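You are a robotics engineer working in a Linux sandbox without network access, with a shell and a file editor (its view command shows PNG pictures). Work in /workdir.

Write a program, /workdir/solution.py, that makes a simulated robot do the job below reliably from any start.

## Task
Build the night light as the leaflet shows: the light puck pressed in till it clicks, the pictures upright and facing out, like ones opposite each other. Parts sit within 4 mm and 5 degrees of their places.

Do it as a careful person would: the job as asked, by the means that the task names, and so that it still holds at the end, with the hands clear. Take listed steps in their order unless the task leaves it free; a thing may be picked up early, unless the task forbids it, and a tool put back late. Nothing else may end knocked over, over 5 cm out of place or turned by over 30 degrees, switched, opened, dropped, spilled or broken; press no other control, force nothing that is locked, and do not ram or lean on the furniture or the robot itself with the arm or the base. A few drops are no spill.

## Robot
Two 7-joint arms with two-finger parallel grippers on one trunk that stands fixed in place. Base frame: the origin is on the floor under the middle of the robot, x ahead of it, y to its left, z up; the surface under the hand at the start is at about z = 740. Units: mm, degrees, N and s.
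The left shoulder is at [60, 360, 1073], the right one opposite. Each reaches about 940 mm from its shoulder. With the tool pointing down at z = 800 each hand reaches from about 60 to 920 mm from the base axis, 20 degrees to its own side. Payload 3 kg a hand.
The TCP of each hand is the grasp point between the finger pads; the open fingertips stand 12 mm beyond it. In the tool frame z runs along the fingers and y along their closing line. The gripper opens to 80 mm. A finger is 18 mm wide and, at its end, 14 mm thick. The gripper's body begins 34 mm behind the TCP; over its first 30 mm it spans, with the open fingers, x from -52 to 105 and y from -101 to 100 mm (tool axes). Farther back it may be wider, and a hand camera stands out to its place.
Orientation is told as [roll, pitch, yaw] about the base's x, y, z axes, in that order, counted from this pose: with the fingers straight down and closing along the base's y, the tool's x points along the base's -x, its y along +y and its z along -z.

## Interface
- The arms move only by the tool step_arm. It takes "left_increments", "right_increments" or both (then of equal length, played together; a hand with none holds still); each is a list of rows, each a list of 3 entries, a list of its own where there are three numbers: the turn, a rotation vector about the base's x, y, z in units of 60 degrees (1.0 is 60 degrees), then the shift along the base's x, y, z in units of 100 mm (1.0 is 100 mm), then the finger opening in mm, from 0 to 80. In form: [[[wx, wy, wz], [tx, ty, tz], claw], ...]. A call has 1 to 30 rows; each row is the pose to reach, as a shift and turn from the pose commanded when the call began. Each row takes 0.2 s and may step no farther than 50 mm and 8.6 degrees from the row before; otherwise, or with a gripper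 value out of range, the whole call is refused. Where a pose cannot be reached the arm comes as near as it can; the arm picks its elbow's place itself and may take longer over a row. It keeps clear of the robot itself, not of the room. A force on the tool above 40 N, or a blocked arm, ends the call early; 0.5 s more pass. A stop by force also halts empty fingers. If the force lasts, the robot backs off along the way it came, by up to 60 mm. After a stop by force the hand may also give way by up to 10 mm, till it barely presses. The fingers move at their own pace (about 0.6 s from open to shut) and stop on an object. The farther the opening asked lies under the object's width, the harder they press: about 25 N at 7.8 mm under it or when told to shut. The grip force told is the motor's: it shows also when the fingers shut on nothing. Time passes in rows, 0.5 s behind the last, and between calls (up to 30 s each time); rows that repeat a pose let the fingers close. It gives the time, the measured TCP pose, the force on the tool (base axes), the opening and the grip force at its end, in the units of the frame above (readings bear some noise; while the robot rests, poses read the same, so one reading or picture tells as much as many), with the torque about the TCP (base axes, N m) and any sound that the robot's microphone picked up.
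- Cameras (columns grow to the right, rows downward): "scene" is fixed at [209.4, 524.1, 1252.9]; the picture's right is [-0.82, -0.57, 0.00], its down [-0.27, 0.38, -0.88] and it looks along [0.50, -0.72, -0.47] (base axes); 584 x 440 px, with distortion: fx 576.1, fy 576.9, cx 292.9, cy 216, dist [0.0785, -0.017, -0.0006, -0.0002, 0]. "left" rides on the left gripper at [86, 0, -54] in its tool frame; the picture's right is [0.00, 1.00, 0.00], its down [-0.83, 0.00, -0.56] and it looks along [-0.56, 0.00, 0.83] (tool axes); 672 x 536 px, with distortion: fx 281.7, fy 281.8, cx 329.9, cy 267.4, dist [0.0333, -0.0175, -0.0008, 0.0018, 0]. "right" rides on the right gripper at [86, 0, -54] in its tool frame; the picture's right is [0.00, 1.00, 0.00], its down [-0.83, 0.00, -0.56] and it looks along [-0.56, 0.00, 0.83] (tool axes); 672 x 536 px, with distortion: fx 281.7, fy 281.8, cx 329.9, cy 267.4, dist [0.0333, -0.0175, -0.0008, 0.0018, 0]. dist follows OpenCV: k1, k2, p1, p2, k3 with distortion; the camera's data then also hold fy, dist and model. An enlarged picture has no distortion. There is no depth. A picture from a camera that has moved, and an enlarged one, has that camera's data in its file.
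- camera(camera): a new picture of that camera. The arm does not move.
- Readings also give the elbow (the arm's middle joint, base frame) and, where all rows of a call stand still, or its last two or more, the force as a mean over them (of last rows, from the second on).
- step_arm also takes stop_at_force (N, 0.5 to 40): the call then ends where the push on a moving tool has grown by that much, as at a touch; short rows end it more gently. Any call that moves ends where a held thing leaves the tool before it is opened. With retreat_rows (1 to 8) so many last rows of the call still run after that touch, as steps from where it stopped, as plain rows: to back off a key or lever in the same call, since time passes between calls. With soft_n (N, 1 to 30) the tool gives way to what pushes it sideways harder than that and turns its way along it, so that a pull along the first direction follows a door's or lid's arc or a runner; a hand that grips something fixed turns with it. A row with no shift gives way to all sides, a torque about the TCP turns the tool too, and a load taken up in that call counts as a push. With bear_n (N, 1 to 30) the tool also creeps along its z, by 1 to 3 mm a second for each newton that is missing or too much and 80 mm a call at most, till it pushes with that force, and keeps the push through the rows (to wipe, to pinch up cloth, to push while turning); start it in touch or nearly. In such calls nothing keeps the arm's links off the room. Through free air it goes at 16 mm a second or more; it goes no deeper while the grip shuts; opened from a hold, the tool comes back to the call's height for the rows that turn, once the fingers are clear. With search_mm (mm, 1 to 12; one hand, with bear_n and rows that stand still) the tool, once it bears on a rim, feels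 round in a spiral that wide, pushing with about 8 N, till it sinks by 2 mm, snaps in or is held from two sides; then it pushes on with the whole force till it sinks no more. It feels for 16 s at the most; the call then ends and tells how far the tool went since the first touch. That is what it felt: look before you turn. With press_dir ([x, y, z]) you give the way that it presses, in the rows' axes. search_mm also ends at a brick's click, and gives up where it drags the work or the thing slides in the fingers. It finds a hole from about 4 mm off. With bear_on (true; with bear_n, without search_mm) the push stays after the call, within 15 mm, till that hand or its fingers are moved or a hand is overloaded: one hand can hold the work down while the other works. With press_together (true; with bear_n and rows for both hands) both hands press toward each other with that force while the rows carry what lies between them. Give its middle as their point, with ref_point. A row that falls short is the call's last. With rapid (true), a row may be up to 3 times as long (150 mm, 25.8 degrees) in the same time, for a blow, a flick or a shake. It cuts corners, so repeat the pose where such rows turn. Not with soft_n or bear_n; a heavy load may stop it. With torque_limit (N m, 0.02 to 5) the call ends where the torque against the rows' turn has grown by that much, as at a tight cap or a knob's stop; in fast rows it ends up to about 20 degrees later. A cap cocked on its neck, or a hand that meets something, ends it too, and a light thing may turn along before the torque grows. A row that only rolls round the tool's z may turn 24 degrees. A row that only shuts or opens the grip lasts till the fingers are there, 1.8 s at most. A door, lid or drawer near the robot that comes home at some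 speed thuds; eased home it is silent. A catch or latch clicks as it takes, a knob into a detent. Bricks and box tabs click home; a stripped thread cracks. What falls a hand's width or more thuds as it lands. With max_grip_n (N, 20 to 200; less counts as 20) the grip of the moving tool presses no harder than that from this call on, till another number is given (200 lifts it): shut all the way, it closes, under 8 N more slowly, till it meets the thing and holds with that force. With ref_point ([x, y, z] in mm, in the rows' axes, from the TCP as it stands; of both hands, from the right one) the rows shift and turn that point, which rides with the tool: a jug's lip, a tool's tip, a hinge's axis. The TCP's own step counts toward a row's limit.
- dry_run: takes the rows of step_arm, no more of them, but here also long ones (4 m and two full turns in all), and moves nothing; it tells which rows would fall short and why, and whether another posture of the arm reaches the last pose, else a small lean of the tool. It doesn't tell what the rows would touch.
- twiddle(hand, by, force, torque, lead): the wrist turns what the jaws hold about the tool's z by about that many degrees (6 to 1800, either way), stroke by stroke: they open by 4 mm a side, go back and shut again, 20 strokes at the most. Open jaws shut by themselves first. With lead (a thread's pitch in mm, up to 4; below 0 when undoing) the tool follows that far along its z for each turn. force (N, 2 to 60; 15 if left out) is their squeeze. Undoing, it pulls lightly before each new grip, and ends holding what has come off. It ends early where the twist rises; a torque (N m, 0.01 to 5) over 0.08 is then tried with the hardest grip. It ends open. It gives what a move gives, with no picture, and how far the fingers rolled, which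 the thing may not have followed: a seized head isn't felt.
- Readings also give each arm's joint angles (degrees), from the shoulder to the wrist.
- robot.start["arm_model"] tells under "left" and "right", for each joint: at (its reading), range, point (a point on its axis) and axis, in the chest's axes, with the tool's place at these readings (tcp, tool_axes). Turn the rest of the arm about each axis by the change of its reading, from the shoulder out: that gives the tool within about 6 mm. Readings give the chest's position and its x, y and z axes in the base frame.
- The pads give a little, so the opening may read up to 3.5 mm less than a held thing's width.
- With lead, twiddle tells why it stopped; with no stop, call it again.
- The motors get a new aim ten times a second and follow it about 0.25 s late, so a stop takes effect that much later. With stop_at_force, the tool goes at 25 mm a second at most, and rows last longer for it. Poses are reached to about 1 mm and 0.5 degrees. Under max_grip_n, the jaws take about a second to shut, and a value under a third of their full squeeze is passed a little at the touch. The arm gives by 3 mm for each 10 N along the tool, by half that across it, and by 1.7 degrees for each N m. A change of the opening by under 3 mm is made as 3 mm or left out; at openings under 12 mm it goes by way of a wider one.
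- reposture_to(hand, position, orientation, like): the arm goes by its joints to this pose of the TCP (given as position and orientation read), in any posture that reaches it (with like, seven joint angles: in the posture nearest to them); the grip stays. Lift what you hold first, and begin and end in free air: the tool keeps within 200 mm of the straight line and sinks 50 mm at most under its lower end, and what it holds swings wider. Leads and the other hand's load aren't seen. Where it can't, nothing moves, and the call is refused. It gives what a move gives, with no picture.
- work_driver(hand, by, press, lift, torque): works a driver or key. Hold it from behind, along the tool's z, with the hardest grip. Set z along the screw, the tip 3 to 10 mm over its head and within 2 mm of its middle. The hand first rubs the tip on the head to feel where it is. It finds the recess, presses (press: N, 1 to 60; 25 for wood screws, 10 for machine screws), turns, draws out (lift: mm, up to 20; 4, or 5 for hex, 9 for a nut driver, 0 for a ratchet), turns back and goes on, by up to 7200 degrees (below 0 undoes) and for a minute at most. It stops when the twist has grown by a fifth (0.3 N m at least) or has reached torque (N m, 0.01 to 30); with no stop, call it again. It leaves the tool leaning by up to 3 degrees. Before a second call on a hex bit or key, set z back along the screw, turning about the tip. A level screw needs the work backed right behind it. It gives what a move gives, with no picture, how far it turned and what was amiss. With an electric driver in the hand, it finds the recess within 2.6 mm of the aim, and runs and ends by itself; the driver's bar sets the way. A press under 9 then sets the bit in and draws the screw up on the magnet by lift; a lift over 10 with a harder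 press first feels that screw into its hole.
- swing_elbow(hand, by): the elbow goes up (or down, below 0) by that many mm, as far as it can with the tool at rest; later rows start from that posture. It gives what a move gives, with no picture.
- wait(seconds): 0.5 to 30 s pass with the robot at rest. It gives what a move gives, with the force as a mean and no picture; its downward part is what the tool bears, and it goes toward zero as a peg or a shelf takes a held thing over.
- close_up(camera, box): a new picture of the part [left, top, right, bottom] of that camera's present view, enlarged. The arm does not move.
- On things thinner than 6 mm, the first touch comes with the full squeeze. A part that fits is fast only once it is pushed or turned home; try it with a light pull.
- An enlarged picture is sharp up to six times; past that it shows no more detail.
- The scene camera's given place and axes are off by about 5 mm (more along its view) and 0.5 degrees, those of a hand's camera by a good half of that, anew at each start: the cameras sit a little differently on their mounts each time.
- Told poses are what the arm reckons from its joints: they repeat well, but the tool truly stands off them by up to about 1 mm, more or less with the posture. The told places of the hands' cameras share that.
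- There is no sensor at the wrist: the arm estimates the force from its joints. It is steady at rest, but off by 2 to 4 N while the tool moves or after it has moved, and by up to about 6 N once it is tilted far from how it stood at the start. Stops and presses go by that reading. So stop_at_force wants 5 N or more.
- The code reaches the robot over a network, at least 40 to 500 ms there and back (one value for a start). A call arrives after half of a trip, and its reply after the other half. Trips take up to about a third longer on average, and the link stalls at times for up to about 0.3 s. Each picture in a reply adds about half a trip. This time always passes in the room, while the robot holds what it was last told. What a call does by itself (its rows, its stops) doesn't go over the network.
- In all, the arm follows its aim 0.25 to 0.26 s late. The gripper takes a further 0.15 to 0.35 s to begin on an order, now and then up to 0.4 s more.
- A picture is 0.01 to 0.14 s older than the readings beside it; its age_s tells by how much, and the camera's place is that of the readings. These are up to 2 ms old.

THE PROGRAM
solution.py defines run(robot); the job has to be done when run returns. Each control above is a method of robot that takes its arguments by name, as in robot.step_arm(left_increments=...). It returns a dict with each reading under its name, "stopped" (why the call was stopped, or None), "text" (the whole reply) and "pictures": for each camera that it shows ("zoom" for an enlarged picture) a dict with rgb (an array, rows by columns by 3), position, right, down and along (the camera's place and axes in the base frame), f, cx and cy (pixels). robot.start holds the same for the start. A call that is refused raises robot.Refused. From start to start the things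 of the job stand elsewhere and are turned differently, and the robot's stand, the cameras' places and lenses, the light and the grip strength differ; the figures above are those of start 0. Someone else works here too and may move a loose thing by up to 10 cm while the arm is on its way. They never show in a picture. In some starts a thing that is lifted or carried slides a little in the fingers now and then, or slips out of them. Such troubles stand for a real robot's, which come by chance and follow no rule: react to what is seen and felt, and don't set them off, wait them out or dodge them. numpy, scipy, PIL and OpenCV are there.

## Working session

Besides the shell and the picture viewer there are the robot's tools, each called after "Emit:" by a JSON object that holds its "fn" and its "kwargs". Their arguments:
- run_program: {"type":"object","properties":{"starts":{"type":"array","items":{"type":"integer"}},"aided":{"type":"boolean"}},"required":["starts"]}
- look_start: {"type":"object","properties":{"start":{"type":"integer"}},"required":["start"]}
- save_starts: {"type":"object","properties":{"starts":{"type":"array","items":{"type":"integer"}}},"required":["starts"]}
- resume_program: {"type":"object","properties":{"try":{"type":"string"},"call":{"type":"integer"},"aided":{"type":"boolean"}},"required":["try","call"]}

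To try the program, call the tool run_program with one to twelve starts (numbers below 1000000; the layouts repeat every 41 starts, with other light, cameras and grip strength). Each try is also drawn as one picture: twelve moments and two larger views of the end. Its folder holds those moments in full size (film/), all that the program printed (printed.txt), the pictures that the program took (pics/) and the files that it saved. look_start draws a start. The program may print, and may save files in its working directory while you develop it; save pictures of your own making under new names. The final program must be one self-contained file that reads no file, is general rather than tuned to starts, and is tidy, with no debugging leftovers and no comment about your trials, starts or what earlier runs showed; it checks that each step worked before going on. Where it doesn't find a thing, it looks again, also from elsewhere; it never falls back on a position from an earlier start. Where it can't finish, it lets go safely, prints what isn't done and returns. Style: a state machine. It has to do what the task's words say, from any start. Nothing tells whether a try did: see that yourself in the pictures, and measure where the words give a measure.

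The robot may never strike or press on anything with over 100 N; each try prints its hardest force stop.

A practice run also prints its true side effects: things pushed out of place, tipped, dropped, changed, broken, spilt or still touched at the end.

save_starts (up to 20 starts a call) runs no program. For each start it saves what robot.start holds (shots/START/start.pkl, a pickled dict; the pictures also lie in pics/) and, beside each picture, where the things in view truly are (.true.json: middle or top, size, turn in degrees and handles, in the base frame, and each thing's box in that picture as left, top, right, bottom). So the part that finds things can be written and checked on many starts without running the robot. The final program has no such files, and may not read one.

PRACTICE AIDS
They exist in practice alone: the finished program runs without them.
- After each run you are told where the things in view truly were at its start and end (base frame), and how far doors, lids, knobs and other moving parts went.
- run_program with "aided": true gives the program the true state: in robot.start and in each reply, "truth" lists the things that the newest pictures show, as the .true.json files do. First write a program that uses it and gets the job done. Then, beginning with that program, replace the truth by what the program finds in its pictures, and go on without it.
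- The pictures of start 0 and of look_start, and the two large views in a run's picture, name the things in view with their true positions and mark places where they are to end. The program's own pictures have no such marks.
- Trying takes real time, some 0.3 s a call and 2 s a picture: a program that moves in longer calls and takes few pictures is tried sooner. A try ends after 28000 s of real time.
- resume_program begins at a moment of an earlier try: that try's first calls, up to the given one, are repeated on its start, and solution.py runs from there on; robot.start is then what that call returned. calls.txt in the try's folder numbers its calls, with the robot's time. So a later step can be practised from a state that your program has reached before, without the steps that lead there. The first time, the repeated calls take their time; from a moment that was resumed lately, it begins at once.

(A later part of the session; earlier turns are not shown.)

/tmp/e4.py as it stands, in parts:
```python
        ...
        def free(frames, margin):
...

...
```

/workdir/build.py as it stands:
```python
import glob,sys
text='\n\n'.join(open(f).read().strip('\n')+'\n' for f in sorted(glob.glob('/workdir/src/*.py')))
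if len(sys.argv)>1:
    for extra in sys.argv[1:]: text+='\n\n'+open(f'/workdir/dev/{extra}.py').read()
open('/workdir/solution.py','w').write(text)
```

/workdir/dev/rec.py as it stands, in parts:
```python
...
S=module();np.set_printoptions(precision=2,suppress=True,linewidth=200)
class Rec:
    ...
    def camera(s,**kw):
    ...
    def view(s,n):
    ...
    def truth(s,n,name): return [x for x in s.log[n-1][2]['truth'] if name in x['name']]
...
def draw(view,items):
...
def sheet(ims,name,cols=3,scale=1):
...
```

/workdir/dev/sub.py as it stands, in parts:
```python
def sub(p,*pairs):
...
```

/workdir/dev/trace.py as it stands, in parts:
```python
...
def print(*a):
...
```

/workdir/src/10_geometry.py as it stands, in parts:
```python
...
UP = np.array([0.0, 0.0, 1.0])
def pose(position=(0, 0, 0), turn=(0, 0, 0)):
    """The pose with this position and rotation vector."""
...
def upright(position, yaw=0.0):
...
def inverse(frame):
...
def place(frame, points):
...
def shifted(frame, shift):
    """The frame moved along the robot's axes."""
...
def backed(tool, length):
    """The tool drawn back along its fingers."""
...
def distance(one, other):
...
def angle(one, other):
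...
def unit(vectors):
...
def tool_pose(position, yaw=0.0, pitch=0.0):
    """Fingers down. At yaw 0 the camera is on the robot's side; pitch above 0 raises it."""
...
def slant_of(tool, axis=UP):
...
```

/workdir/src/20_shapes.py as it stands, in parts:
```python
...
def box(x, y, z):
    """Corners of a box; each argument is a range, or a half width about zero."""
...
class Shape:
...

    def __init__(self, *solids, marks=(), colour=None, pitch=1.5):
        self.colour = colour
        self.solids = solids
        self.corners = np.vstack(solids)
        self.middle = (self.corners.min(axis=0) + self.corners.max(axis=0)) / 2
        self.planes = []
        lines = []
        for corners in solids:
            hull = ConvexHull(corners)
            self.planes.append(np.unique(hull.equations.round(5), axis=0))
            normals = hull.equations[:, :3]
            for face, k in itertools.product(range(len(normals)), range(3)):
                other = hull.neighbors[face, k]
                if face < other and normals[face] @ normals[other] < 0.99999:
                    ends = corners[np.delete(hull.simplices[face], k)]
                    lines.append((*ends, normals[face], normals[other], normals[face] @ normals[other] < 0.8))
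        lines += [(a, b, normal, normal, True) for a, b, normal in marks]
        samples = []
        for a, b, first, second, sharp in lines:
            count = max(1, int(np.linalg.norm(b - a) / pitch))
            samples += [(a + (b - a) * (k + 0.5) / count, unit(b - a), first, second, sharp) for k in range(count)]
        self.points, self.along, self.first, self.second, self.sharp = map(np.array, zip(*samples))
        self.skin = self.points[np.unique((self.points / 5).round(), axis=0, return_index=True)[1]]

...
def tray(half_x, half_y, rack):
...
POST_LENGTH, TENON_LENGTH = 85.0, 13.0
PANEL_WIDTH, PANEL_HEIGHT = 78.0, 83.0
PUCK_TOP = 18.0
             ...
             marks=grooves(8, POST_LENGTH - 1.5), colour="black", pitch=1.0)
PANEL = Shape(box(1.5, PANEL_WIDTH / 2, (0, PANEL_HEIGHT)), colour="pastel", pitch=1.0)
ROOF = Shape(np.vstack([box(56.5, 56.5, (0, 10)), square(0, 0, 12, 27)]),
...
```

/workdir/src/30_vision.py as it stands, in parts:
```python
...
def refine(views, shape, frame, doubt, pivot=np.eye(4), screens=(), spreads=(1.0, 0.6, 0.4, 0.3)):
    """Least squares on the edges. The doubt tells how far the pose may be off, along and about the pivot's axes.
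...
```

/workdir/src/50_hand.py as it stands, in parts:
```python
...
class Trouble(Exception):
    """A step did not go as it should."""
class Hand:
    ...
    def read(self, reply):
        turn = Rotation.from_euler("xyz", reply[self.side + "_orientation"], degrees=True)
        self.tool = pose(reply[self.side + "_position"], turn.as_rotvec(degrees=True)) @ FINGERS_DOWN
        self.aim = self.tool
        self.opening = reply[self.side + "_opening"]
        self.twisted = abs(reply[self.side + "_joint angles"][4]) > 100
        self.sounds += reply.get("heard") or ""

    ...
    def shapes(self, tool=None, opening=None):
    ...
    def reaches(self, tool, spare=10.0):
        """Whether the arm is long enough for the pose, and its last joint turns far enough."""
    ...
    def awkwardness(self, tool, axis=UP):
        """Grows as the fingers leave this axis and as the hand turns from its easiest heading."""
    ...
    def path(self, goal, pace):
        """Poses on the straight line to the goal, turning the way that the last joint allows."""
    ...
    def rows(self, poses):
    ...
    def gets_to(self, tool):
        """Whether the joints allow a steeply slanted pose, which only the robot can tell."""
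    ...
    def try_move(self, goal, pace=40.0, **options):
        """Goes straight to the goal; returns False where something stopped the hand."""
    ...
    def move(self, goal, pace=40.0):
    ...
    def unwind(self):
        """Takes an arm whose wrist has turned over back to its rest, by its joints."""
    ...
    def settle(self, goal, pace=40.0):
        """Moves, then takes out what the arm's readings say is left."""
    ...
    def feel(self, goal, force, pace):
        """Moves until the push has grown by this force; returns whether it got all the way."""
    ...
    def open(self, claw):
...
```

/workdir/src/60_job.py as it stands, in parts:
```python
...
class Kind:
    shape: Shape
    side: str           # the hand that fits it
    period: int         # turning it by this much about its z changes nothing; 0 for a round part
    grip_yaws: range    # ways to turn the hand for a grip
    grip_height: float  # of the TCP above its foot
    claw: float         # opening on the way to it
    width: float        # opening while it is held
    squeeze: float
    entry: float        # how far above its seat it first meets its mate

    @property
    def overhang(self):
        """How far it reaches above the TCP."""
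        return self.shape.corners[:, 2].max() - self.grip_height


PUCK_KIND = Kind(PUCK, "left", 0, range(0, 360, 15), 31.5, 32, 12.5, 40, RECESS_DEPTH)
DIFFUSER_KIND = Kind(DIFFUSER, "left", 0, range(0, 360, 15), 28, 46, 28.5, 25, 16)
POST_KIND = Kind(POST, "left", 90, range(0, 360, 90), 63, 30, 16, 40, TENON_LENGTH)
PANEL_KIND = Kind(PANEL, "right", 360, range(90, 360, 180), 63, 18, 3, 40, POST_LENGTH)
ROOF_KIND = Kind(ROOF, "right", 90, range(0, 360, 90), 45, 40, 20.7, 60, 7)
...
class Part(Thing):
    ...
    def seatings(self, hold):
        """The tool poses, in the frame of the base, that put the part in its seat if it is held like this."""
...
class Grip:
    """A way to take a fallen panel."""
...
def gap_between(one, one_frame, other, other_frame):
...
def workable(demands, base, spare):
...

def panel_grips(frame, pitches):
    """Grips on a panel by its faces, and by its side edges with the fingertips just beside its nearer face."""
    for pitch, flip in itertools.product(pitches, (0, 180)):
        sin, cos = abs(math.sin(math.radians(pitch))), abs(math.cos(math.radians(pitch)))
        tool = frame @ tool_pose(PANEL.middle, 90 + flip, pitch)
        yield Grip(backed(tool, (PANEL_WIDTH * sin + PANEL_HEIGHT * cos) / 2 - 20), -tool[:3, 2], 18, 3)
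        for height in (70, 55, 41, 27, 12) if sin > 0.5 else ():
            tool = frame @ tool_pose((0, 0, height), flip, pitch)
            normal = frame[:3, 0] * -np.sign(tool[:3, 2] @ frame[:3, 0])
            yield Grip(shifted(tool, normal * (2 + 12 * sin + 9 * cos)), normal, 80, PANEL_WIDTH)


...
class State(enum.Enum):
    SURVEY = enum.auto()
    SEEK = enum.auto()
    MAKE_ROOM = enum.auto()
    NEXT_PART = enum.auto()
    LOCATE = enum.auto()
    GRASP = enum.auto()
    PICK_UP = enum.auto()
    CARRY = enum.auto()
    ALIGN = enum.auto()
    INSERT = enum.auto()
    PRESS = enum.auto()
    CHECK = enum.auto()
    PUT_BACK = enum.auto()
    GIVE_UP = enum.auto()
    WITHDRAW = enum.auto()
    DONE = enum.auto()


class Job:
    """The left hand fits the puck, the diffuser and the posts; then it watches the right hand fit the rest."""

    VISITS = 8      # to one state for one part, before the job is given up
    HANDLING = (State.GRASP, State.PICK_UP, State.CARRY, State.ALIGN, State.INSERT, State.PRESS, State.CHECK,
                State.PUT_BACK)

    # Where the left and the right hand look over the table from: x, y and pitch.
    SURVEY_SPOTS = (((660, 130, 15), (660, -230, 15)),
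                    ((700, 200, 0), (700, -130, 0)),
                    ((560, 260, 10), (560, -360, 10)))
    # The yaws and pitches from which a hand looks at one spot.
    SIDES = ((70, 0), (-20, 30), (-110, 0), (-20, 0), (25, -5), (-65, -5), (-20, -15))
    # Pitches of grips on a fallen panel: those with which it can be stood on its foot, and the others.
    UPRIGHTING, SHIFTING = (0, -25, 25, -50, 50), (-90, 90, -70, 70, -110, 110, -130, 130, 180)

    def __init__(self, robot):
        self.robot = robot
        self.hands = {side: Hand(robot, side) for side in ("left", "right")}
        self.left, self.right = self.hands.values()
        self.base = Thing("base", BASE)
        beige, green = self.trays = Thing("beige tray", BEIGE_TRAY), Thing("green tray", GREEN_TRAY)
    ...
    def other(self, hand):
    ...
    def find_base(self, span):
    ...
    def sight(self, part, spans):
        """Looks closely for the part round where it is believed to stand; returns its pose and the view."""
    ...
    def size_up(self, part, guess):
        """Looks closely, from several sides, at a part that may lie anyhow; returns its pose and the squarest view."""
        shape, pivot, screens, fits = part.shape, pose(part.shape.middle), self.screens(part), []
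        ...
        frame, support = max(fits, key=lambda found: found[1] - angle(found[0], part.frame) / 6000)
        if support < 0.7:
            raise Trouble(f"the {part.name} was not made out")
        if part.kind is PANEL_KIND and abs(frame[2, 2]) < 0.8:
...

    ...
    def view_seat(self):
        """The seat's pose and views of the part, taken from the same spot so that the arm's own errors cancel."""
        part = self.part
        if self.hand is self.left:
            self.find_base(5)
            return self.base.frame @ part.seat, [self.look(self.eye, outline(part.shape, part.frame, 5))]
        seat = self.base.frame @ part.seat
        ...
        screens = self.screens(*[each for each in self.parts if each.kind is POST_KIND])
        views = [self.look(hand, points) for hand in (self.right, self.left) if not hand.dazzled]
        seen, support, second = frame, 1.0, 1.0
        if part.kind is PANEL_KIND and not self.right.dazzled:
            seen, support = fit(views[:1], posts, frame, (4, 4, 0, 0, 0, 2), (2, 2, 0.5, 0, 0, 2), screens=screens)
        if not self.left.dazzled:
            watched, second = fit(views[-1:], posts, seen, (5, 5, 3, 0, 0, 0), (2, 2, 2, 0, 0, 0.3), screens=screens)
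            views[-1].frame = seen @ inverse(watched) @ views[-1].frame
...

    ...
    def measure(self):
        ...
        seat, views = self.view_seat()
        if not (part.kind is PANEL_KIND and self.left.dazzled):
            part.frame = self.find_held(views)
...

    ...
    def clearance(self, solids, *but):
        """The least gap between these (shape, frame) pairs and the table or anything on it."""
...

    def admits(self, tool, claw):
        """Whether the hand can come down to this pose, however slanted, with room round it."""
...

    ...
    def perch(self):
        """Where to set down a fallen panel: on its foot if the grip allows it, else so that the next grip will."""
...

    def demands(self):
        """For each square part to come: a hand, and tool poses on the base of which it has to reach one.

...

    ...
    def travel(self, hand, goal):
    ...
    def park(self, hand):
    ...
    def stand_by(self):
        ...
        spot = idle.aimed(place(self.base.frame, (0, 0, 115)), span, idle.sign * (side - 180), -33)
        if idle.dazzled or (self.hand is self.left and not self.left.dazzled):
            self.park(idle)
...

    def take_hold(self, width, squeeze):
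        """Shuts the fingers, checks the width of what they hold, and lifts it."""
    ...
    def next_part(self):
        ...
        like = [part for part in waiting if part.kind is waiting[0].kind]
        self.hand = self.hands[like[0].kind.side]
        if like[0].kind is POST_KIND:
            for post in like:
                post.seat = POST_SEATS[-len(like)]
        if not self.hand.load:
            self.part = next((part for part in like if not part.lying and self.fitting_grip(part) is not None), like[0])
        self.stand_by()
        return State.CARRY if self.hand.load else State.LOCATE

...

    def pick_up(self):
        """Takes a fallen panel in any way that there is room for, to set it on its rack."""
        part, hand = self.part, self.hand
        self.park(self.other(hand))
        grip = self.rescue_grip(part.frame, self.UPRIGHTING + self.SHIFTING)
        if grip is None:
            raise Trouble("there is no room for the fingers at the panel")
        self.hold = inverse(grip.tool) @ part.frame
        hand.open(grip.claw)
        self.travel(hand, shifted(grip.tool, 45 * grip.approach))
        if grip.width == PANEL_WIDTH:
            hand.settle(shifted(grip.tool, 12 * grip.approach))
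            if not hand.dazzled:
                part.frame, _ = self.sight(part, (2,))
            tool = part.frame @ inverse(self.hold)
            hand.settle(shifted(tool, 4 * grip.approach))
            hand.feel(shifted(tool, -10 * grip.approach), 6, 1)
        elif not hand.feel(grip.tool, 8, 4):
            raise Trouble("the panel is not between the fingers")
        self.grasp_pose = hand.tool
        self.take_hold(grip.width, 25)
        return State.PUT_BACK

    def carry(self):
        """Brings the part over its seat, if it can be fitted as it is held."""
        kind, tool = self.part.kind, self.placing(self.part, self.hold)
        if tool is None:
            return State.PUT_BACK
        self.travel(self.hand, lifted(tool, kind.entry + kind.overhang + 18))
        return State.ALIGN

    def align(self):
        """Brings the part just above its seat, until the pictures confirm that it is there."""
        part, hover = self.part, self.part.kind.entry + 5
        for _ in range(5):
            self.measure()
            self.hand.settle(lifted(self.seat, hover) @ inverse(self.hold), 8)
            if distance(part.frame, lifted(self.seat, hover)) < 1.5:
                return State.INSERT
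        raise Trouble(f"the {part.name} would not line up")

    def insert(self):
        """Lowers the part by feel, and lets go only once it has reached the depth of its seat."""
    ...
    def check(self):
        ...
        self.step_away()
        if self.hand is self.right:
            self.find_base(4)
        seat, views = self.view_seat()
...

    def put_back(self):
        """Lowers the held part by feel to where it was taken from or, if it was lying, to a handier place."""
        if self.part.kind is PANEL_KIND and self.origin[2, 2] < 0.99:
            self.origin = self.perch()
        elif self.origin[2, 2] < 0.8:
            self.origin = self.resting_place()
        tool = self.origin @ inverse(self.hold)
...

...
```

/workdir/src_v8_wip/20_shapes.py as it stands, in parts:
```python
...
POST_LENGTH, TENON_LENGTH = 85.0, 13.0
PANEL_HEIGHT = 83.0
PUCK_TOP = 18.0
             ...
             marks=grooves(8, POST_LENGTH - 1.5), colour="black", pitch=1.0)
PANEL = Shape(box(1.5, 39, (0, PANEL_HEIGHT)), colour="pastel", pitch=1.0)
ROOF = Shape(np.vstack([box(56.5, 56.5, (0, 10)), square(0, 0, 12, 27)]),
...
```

```bash
cd /workdir; cat > dev/meet.py <<'EOF'
# ---- development only ----
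def run(robot):
    np.set_printoptions(precision=0,suppress=True,linewidth=200)
    hands={s:Hand(robot,s) for s in('left','right')}; last={}
    for h in hands.values():
        def rd(r,read=h.read): last.update(r); read(r)
        h.read=rd
    def show(h,tag,goal):
        print('  ',tag,h.side,'err',round(distance(h.tool,goal),1),round(angle(h.tool,goal),1),'q',np.array(last[h.side+'_joint angles']),'F',np.array(last[h.side+'_force']),(last['stopped'] or '')[:200])
    cases=[]
    for h,pitch in ((27,90),(41,90),(12,90),(27,110)):
        t=tool_pose((0,0,h),0,-pitch); n=np.array([1.,0,0])*-np.sign(t[0,2]); cases.append((f'edge {h} {pitch}',shifted(t,10.5*n),78))
    cases.append(('face',backed(tool_pose(PANEL.middle,90,-90),19),3))
    cases.append(('face cam up',backed(tool_pose((0,0,25),90,90),19),3))
    for gs in('right','left'):
      giver=hands[gs]; taker=hands['left' if gs=='right' else 'right']
      for name,tg,w in cases if gs=='right' else cases[:1]+cases[4:5]:
        opts=[]
        for yaw in (90,270):
            tr=tool_pose((0,0,66),yaw)
            down,side=unit(tg[:3,2]+tr[:3,2]),unit(tg[:3,2]-tr[:3,2])
            R=Rotation.align_vectors([-UP,(0,-giver.sign,0)],[down,side])[0]
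            F=pose((560,0,930),R.as_rotvec(degrees=True))@pose(-PANEL.middle)
            gap=min(gap_between(a,fa,b,fb) for a,fa in giver.shapes(F@tg,w) for b,fb in taker.shapes(F@tr,26))
            opts.append((gap if taker.reaches(F@tr) else -99,yaw,F,tr))
        print(gs,name,'cam toward top',round(tg[2,0]),[(round(o[0],1),o[1]) for o in opts])
        gap,yaw,F,tr=max(opts,key=lambda o:(min(o[0],15),-taker.awkwardness(o[2]@o[3])))
        if gap<4: continue
        giver.open(min(80,w+1)); taker.open(26)
        giver.try_move(F@tg); show(giver,'at',F@tg)
        taker.try_move(backed(F@tr,70)); show(taker,'before',backed(F@tr,70))
        print('   dry',robot.dry_run(**taker.rows([F@tr]))['text'][:200].replace('\n','|'))
        taker.try_move(F@tr,6,stop_at_force=8); show(taker,'in',F@tr)
        robot.camera(camera='scene')
        giver.try_move(backed(F@tg,50),10); show(giver,'away',backed(F@tg,50))
        taker.try_move(backed(F@tr,70))
        for h in (giver,taker):
            h.try_move(h.rest)
            if h.twisted: print('   twisted',h.side); h.unwind()
EOF
python3 build.py meet
```

```text
(no output)
```

Emit:
{"fn": "run_program", "kwargs": {"starts": [7212], "aided": true}}

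```text
start 7212: the program ran to its end; ended at 111 s after 50 calls; force stops 0; side effects: none; picture: runs/058_start7212/film.png
truly, at the start (base frame, mm): lamp base middle [608.0, -66.0, 750.0], turned -61.0 degrees; yellow diffuser middle [624.0, 56.0, 772.0], turned -118.0 degrees; lamp post middle [686.0, 196.0, 794.0], turned -90.0 degrees; lamp post middle [686.0, 152.0, 794.0], turned -90.0 degrees; lamp post middle [686.0, 108.0, 794.0], turned -90.0 degrees; lamp post middle [686.0, 64.0, 794.0], turned -90.0 degrees; whale panel middle [705.0, -294.0, 785.0], turned -92.0 degrees; jellyfish panel middle [659.0, -292.0, 785.0], turned -92.0 degrees; jellyfish panel middle [567.0, -288.0, 785.0], turned -92.0 degrees; whale panel middle [613.0, -290.0, 785.0], turned -92.0 degrees; lamp roof middle [632.0, -409.0, 768.0], turned -92.0 degrees; light puck middle [584.0, 120.0, 761.0], turned -166.0 degrees; green lamp tray middle [634.0, -357.0, 751.0], turned -92.0 degrees; beige lamp tray middle [631.0, 130.0, 749.0], turned -90.0 degrees
truly, at the end (base frame, mm): lamp base middle [608.0, -66.0, 750.0], turned -61.0 degrees; yellow diffuser middle [624.0, 56.0, 772.0], turned -118.0 degrees; lamp post middle [686.0, 196.0, 794.0], turned -90.0 degrees; lamp post middle [686.0, 152.0, 794.0], turned -90.0 degrees; lamp post middle [686.0, 108.0, 794.0], turned -90.0 degrees; lamp post middle [686.0, 64.0, 794.0], turned -90.0 degrees; whale panel middle [705.0, -294.0, 785.0], turned -92.0 degrees; jellyfish panel middle [659.0, -292.0, 785.0], turned -92.0 degrees; jellyfish panel middle [567.0, -288.0, 785.0], turned -92.0 degrees; whale panel middle [613.0, -290.0, 785.0], turned -92.0 degrees; lamp roof middle [632.0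, -409.0, 768.0], turned -92.0 degrees; light puck middle [584.0, 120.0, 761.0], turned -166.0 degrees; green lamp tray middle [634.0, -357.0, 751.0], turned -92.0 degrees
right edge 27 90 cam toward top -1 [(np.float64(17.2), 90), (np.float64(17.2), 270)]
   at right err 0.3 0.1 q [  12.   18.   17.  124.   69.   36. -119.] F [ 3. -1. -1.] 
   before left err 1.0 0.2 q [ 12.   7.  11. 127.  63.  46. -24.] F [1. 0. 2.] 
   dry every row is in reach
   in left err 1.0 0.1 q [ 15.  16.  14. 124.  68.  38. -27.] F [ 1. -0.  4.] 
   away right err 0.8 0.1 q [  10.   12.   15.  127.   66.   42. -117.] F [ 2. -0. -2.] 
right edge 41 90 cam toward top -1 [(np.float64(4.0), 90), (np.float64(4.0), 270)]
   at right err 1.0 0.6 q [  12.   18.   19.  123.   67.   35. -117.] F [ 4. -0. -1.] 
   before left err 0.8 0.5 q [ 132.  -22. -106.  130.   40.   32. -190.] F [1. 0. 3.] 
   dry every row is in reach
   in left err 0.2 0.2 q [ 144.  -34. -113.  128.   29.   20. -184.] F [1. 1. 2.] 
   away right err 0.8 0.1 q [   8.   11.   17.  126.   64.   42. -115.] F [ 2. -2. -2.] 
right edge 12 90 cam toward top -1 [(np.float64(21.0), 90), (np.float64(21.0), 270)]
   at right err 1.6 0.2 q [  10.   19.   18.  124.   68.   36. -121.] F [ 3. -0. -0.] 
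   before left err 1.1 0.6 q [ 15.   7.   8. 127.  63.  46. -23.] F [1. 0. 2.] 
   dry every row is in reach
   in left err 0.7 0.6 q [ 18.  15.  11. 124.  68.  39. -28.] F [ 1. -1.  3.] 
   away right err 0.6 0.2 q [   8.   12.   16.  127.   66.   42. -119.] F [ 4.  1. -3.] 
right edge 27 110 cam toward top -1 [(np.float64(22.3), 90), (np.float64(22.3), 270)]
   at right err 1.0 0.5 q [  14.   19.   13.  123.   81.   44. -130.] F [ 4. -0. -0.] 
   before left err 1.0 0.3 q [ 15.   9.   4. 128.  75.  52. -36.] F [1. 0. 3.] 
   dry every row is in reach
   in left err 0.4 0.3 q [ 18.  17.   7. 124.  81.  46. -39.] F [ 2. -1.  4.] 
   away right err 0.7 0.3 q [  10.   13.   11.  127.   77.   50. -128.] F [ 3. -1. -2.] 
right face cam toward top -1 [(-99, 90), (np.float64(3.5), 270)]
right face cam up cam toward top 1 [(np.float64(-1.0), 90), (-99, 270)]
left edge 27 90 cam toward top -1 [(np.float64(17.2), 90), (np.float64(17.2), 270)]
   at left err 1.8 0.3 q [  36.   18.   -9.  123.   75.   43. -122.] F [ 1. -1.  3.] 
   before right err 1.1 0.5 q [-10.   8.  33. 128.  60.  44. -22.] F [ 2. -1. -0.] 
   dry every row is in reach
   in right err 1.2 0.2 q [ -8.  18.  38. 124.  60.  33. -23.] F [ 3.  0. -1.] 
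   away left err 1.3 0.4 q [  35.   12.  -11.  126.   70.   46. -119.] F [2. 1. 3.] 
left face cam toward top -1 [(-99, 90), (np.float64(3.5), 270)]
```

```bash
cd /workdir; cp -r src /tmp/src_perch; cp src_v7/20_shapes.py src/
cat > /tmp/e.py <<'EOF'
import sys,re; sys.path.insert(0,'/workdir/dev')
from sub import sub
sub('src/20_shapes.py',
('PANEL_HEIGHT = 83.0','PANEL_WIDTH, PANEL_HEIGHT = 78.0, 83.0'),
('box(1.5, 39, (0, PANEL_HEIGHT))','box(1.5, PANEL_WIDTH / 2, (0, PANEL_HEIGHT))'))
s=open('/workdir/src/60_job.py').read()
def cut(a,b,new):
    global s
    i=s.index(a); j=s.index(b,i); s=s[:i]+new+s[j:]
cut('def panel_grips(','\n\n# -----','''def panel_grips(frame):
    """Grips on a fallen panel: the usual ones, then low ones by its side edges or faces, which leave its top free."""
    for yaw in PANEL_KIND.grip_yaws:
        tool = frame @ tool_pose((0, 0, PANEL_KIND.grip_height), yaw)
        yield Grip(tool, -tool[:3, 2], PANEL_KIND.claw, PANEL_KIND.width)
    for pitch, height, yaw in itertools.product((-90, -110, -70, 90, 110), (27, 12, 39), range(0, 360, 90)):
        tool = frame @ tool_pose((0, 0, height), yaw, pitch)
        approach = -(frame @ tool_pose((0, 0, 0), yaw, math.copysign(90, pitch)))[:3, 2]
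        if yaw in PANEL_KIND.grip_yaws:
            yield Grip(shifted(tool, 21 * approach), -tool[:3, 2], PANEL_KIND.claw, PANEL_KIND.width)
        else:
            yield Grip(shifted(tool, 15 * approach), approach, 80, PANEL_WIDTH)
''')
cut('    # Pitches of grips on a fallen','\n    def __init__','''    MEETING_POINT = (560, 0, 960)
''')
cut('    def admits(','    def demands(','''    def meeting(self, giver, hold, claw):
        """Where a panel that is held like this can pass to the other hand: its pose and that hand's, or None."""
        taker, giving = self.other(giver), inverse(hold)
        takings = [tool_pose((0, 0, 66), yaw) for yaw in PANEL_KIND.grip_yaws]
        for turn, taking in itertools.product((0, 25, -25, 50, -50), takings):
            mean, difference = unit(giving[:3, 2] + taking[:3, 2]), unit(giving[:3, 2] - taking[:3, 2])
            attitude = Rotation.align_vectors([-UP, (0, taker.sign, 0)], [mean, difference])[0].as_rotvec(degrees=True)
            frame = upright(self.MEETING_POINT, turn) @ pose(turn=attitude) @ pose(-PANEL.middle)
            pairs = itertools.product(giver.shapes(giving, claw), taker.shapes(taking, self.TAKING_CLAW))
            if (giver.reaches(frame @ giving) and taker.reaches(frame @ taking)
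                    and workable([(taker, self.part.seatings(inverse(taking)))], self.base.frame, 2)
                    and min(gap_between(*one, *other) for one, other in pairs) > 3):
                return frame, frame @ taking
        return None

    def rescue_grip(self):
        """A hand, and a grip on the fallen panel with which it can fit it or pass it on; None if there is none."""
        part = self.part
        for hand, grip in itertools.product((self.right, self.left), panel_grips(part.frame)):
            hold, way = inverse(grip.tool) @ part.frame, [shifted(grip.tool, by * grip.approach) for by in (0, 20, 45)]
            if (slant_of(grip.tool) < 50 and all(hand.reaches(tool, 2) for tool in way)
                    and all(self.clearance(hand.shapes(tool, grip.claw), part) > 1 for tool in way)
                    and (grip.usual or self.meeting(hand, hold, grip.claw)) and hand.gets_to(grip.tool)):
                return hand, grip
        return None

''')
cut('    def pick_up(','    def carry(','''    def pick_up(self):
        """Takes a fallen panel in any way that there is room for; by its edges after a last look and by feel."""
        part, found = self.part, self.rescue_grip()
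        if found is None:
            raise Trouble("there is no room for the fingers at the panel")
        hand, grip = found
        self.hand, self.hold = hand, inverse(grip.tool) @ part.frame
        self.park(self.other(hand))
        hand.open(grip.claw)
        self.travel(hand, shifted(grip.tool, 45 * grip.approach))
        if grip.width == PANEL_WIDTH:
            hand.settle(shifted(grip.tool, 15 * grip.approach))
            if not hand.dazzled:
                part.frame, _ = self.sight(part, (2,))
            tool = part.frame @ inverse(self.hold)
            hand.settle(shifted(tool, 3 * grip.approach))
            hand.feel(shifted(tool, -11 * grip.approach), 6, 1)
        elif not hand.feel(grip.tool, 8, 4):
            raise Trouble("the panel is not between the fingers")
        self.grasp_pose = hand.tool
        self.take_hold(grip.width, PANEL_KIND.squeeze)
        return State.NEXT_PART if grip.usual else State.HAND_OVER

    def hand_over(self):
        """The other hand takes the panel by its top, as it has to be held for fitting."""
        giver, taker = self.hand, self.other(self.hand)
        claw = min(80, giver.opening + 15)
        meeting = self.meeting(giver, self.hold, claw)
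        if meeting is None:
            return State.PUT_BACK
        frame, taking = meeting
        self.travel(giver, frame @ inverse(self.hold))
        taker.open(self.TAKING_CLAW)
        self.travel(taker, backed(taking, 70))
        if taker.feel(taking, 8, 6):
            taker.grip(PANEL_KIND.squeeze)
        if abs(taker.opening - PANEL_KIND.width) > 1.5:
            taker.open(self.TAKING_CLAW)
            taker.move(backed(taking, 70), 10)
            raise Trouble(f"the {taker.side} hand did not get the panel")
        self.hand, self.hold, taker.load = taker, inverse(taking) @ frame, taker.opening
        self.origin = self.part.tray.frame @ self.part.slot
        giver.open(claw)
        giver.move(backed(giver.tool, 60), 10)
        self.park(giver)
        self.park(taker)
        return State.NEXT_PART

''')
open('/workdir/src/60_job.py','w').write(s)
sub('src/60_job.py',
('''    width: float            # opening while it is held


@dataclasses.dataclass(frozen=True)
class Handle''','''    width: float            # opening while it is held
    usual: bool = False     # the panel can be fitted with it


@dataclasses.dataclass(frozen=True)
class Handle'''),
('''PANEL_KIND.claw, PANEL_KIND.width)
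    for pitch''','''PANEL_KIND.claw, PANEL_KIND.width, usual=True)
    for pitch'''),
('MEETING_POINT = (560, 0, 960)','''# Where a panel passes from hand to hand, and how wide the taking hand opens.
    MEETING_POINT, TAKING_CLAW = (560, 0, 960), 26'''),
('''    PICK_UP = enum.auto()
''','''    PICK_UP = enum.auto()
    HAND_OVER = enum.auto()
'''),
('''State.PICK_UP, State.CARRY, State.ALIGN, State.INSERT, State.PRESS, State.CHECK,
                State.PUT_BACK)''','''State.PICK_UP, State.HAND_OVER, State.CARRY, State.ALIGN, State.INSERT, State.PRESS,
                State.CHECK, State.PUT_BACK)'''),
('''        if self.part.kind is PANEL_KIND and self.origin[2, 2] < 0.99:
            self.origin = self.perch()
        elif self.origin[2, 2] < 0.8:
''','''        if self.origin[2, 2] < 0.8 and self.part.kind is not PANEL_KIND:
'''),
('''        part = self.part
        if self.hand is self.left:
            self.find_base(5)''','''        part, watcher = self.part, self.other(self.hand)
        if not part.kind.watched:
            self.find_base(5)'''),
('for hand in (self.right, self.left) if not hand.dazzled]','for hand in (self.hand, watcher) if not hand.dazzled]'),
('if part.kind is PANEL_KIND and not self.right.dazzled:','if part.kind is PANEL_KIND and not self.hand.dazzled:'),
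('''        if not self.left.dazzled:
            watched''','''        if not watcher.dazzled:
            watched'''),
('if not (part.kind is PANEL_KIND and self.left.dazzled):','if not (part.kind is PANEL_KIND and self.other(hand).dazzled):'),
('if idle.dazzled or (self.hand is self.left and not self.left.dazzled):','if idle.dazzled or not (self.part.kind.watched or self.hand.dazzled):'),
('''        if self.hand is self.right:
            self.find_base(4)''','''        if part.kind.watched:
            self.find_base(4)'''),
('''        return self.shape.corners[:, 2].max() - self.grip_height
''','''        return self.shape.corners[:, 2].max() - self.grip_height

    @property
    def watched(self):
        """Whether the idle hand watches while it is fitted."""
        return self.side == "right"
'''),
('''        self.hand = self.hands[like[0].kind.side]
        if like[0].kind is POST_KIND:''','''        if like[0].kind is POST_KIND:'''),
('''        if not self.hand.load:
            self.part = next(''','''        if not self.hand.load:
            self.hand = self.hands[like[0].kind.side]
            self.part = next('''))
EOF
python3 /tmp/e.py; python3 build.py trace flat && python3 -c "import solution" && rm -rf __pycache__; grep -n "fit\[" runs/057_start7206/trace.txt | tail -18 | cut -c1-170; ls runs/057_start7206/pics | grep png | tail -12
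```

```text
840:    fit[505] PANEL at [561.41 -30.35 739.18] yaw 10.0 lean [-65.41  67.88] moved [-0.06  0.08 -2.15] [ 0.11  0.01 -0.43] support 0.87
841:    fit[505] PANEL at [561.38 -30.34 739.17] yaw 3.2 lean [-61.92  72.35] moved [-0.   -0.17 -2.11] [-0.12 -0.47  0.16] support 0.87
847:    fit[514] PANEL at [561.21 -29.23 739.59] yaw 9.4 lean [-74.71 -70.48] moved [-0.16  1.11  0.43] [-0.07  0.77  0.06] support 0.67
848:    fit[514] PANEL at [560.17 -33.53 733.64] yaw -13.0 lean [-87.64  19.48] moved [-1.2  -3.19 -5.52] [ 0.02 -0.54 -0.57] support 0.27
849:    fit[514] PANEL at [561.21 -29.23 739.59] yaw -170.6 lean [-74.71 -70.48] moved [-0.16  1.11  0.43] [-0.07  0.77  0.06] support 0.67
850:    fit[514] PANEL at [560.17 -33.53 733.64] yaw 167.0 lean [-87.64  19.48] moved [-1.2  -3.19 -5.52] [ 0.02 -0.54 -0.57] support 0.27
851:    fit[514] PANEL at [609.3   -0.64 746.78] yaw -91.6 lean [-70.53 -61.97] moved [-1.51 -1.93  7.3 ] [6.59 0.17 0.09] support 0.48
852:    fit[514] PANEL at [608.49   7.94 742.89] yaw 77.9 lean [-18.91 -88.49] moved [-2.32  6.65  3.41] [-0.07 -0.12  0.31] support 0.15
853:    fit[514] PANEL at [609.3   -0.64 746.78] yaw 88.4 lean [-70.53 -61.97] moved [-1.51 -1.93  7.3 ] [6.59 0.17 0.09] support 0.48
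854:    fit[514] PANEL at [608.5    7.93 742.92] yaw -102.1 lean [-18.92 -88.52] moved [-2.31  6.65  3.44] [-0.08 -0.15  0.31] support 0.15
855:    fit[514] PANEL at [578.94  51.86 739.38] yaw 9.4 lean [ 65.16 -68.15] moved [-0.24  1.13  0.09] [-0.07  0.77  0.06] support 0.67
856:    fit[514] PANEL at [578.8   47.36 733.96] yaw 167.0 lean [ 87.76 -20.92] moved [-0.39 -3.37 -5.32] [ 0.02 -0.54 -0.57] support 0.27
857:    fit[514] PANEL at [578.94  51.86 739.38] yaw -170.6 lean [ 65.16 -68.15] moved [-0.24  1.13  0.09] [-0.07  0.77  0.06] support 0.67
858:    fit[514] PANEL at [578.8   47.36 733.96] yaw -13.0 lean [ 87.76 -20.92] moved [-0.39 -3.37 -5.32] [ 0.02 -0.54 -0.57] support 0.27
859:    fit[514] PANEL at [528.21  16.97 748.56] yaw -91.6 lean [-57.12  82.14] moved [-1.54 -2.13  9.59] [6.59 0.17 0.09] support 0.48
860:    fit[514] PANEL at [527.34  25.31 742.16] yaw -102.1 lean [18.77 87.49] moved [-2.4   6.21  3.2 ] [-0.08 -0.15  0.31] support 0.15
861:    fit[514] PANEL at [528.21  16.97 748.56] yaw 88.4 lean [-57.12  82.14] moved [-1.54 -2.13  9.59] [6.59 0.17 0.09] support 0.48
862:    fit[514] PANEL at [527.34  25.3  742.16] yaw 77.9 lean [18.75 87.49] moved [-2.4   6.2   3.19] [-0.09 -0.15  0.32] support 0.15
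542_zoom.png
544_zoom.png
548_right.png
549_left.png
552_right.png
554_right.png
556_right.png
558_right.png
562_zoom.png
564_zoom.png
566_zoom.png
568_zoom.png
```

```bash
cd /workdir; cat > /tmp/v.py <<'EOF'
import sys; sys.path.insert(0,'/workdir/dev')
from rec import *
r=Rec('runs/057_start7206'); ns=[n for n in r.files if 506<n<=514]; print(ns)
V=[r.view(n) for n in ns]
t=[x for x in r.truth(514,'jelly') if x['tilt']>5][0]; print(t)
F=S.upright(t['centre'],t['yaw']+90)@S.pose(turn=(0,90,0))@S.pose(-S.PANEL.middle); F[2,3]=741.5
ims=[]
for flip in (0,90):
  G=F@S.pose(S.PANEL.middle)@S.pose(turn=(flip,0,0))@S.pose(-S.PANEL.middle)
  for d in ((3,3,3,4,4,8),(0.01,3,3,4,0.01,0.01)):
    f,s=S.refine(V,S.PANEL,G,d,S.pose(S.PANEL.middle),(),(1.4,1,.7,.7,.5)); print(flip,d,S.place(f,S.PANEL.middle),s)
    if flip==0 and d[0]<1: ims=[draw(v,[(S.PANEL,f)]) for v in V]
sheet(ims+[np.clip(v.rgb*140,0,255).astype(np.uint8) for v in V[:2]],'f7206.png',3,0.8)
EOF
python3 /tmp/v.py
```

```text
[508, 510, 512, 514]
{'name': 'jellyfish panel', 'centre': [570.0, 12.0, 741.0], 'size': [78.0, 3.0, 83.0], 'yaw': -12.0, 'tilt': 90, 'foot_top_z': [740.0, 743.0]}
0 (3, 3, 3, 4, 4, 8) [570.08  11.32 739.49] 0.6735300873829771
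0 (0.01, 3, 3, 4, 0.01, 0.01) [568.84  10.96 741.5 ] 0.7572832510255367
90 (3, 3, 3, 4, 4, 8) [569.01  13.63 743.85] 0.4513024711458011
90 (0.01, 3, 3, 4, 0.01, 0.01) [571.77  12.87 741.5 ] 0.4971739847978564
```

View /workdir/pics/f7206.png

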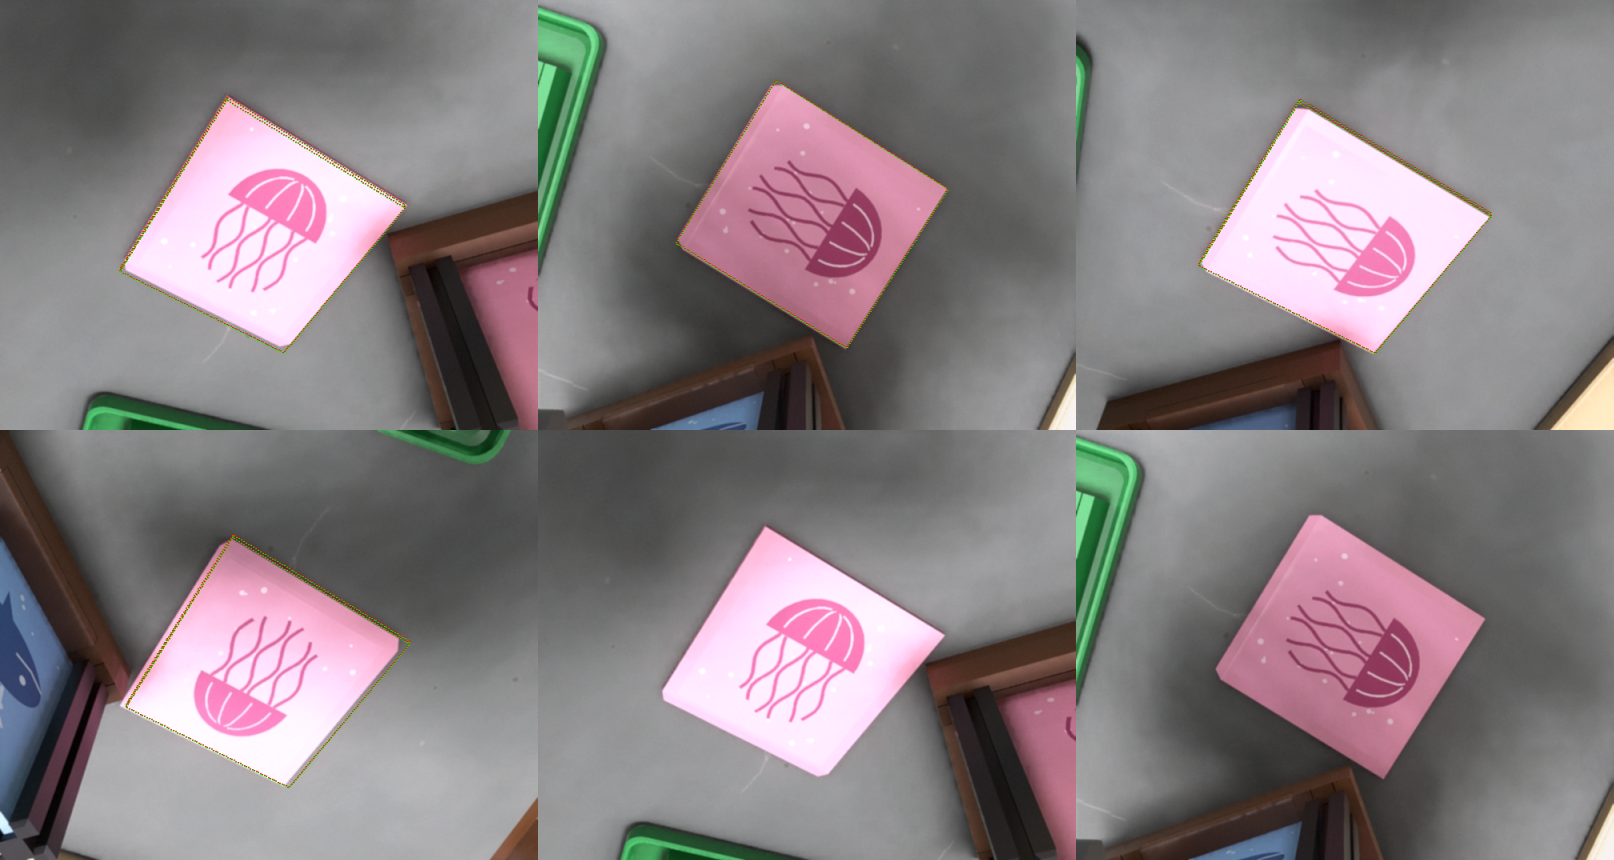

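```bash
cd /workdir; cat > /tmp/e.py <<'EOF'
import sys,re; sys.path.insert(0,'/workdir/dev')
from sub import sub
sub('src/60_job.py',
('''        if support < 0.7:
            raise Trouble(f"the {part.name} was not made out")''','''        if support < (0.6 if part.kind is PANEL_KIND else 0.7):
            raise Trouble(f"the {part.name} was not made out")'''),
('part.frame, _ = self.sight(part, (2,))','part.frame, _ = self.sight(part, (4,))'))
EOF
python3 /tmp/e.py
cat >> dev/flat.py <<'EOF'
Job.VISITS=5
_rg0=Job.rescue_grip
def _rg(self):
    found=_rg0(self); p=self.part
    if found:
        t=inverse(p.frame)@found[1].tool; print('GRIP',found[0].side,'width',found[1].width,'at',t[:3,3].round(),'z',t[:3,2].round(1),'slant',round(slant_of(found[1].tool)))
    _pk.dump(dict(part=self.parts.index(p),frames=[x.frame for x in (self.base,*self.trays,*self.parts)],fitted=[x.fitted for x in self.parts],seats=[x.seat for x in self.parts],edge=self.table_edge),open(f'scene{_CTX["n"]}.pkl','wb'))
    return found
Job.rescue_grip=_rg
EOF
python3 build.py trace flat && python3 -c "import solution" && rm -rf __pycache__
```

```text
(no output)
```

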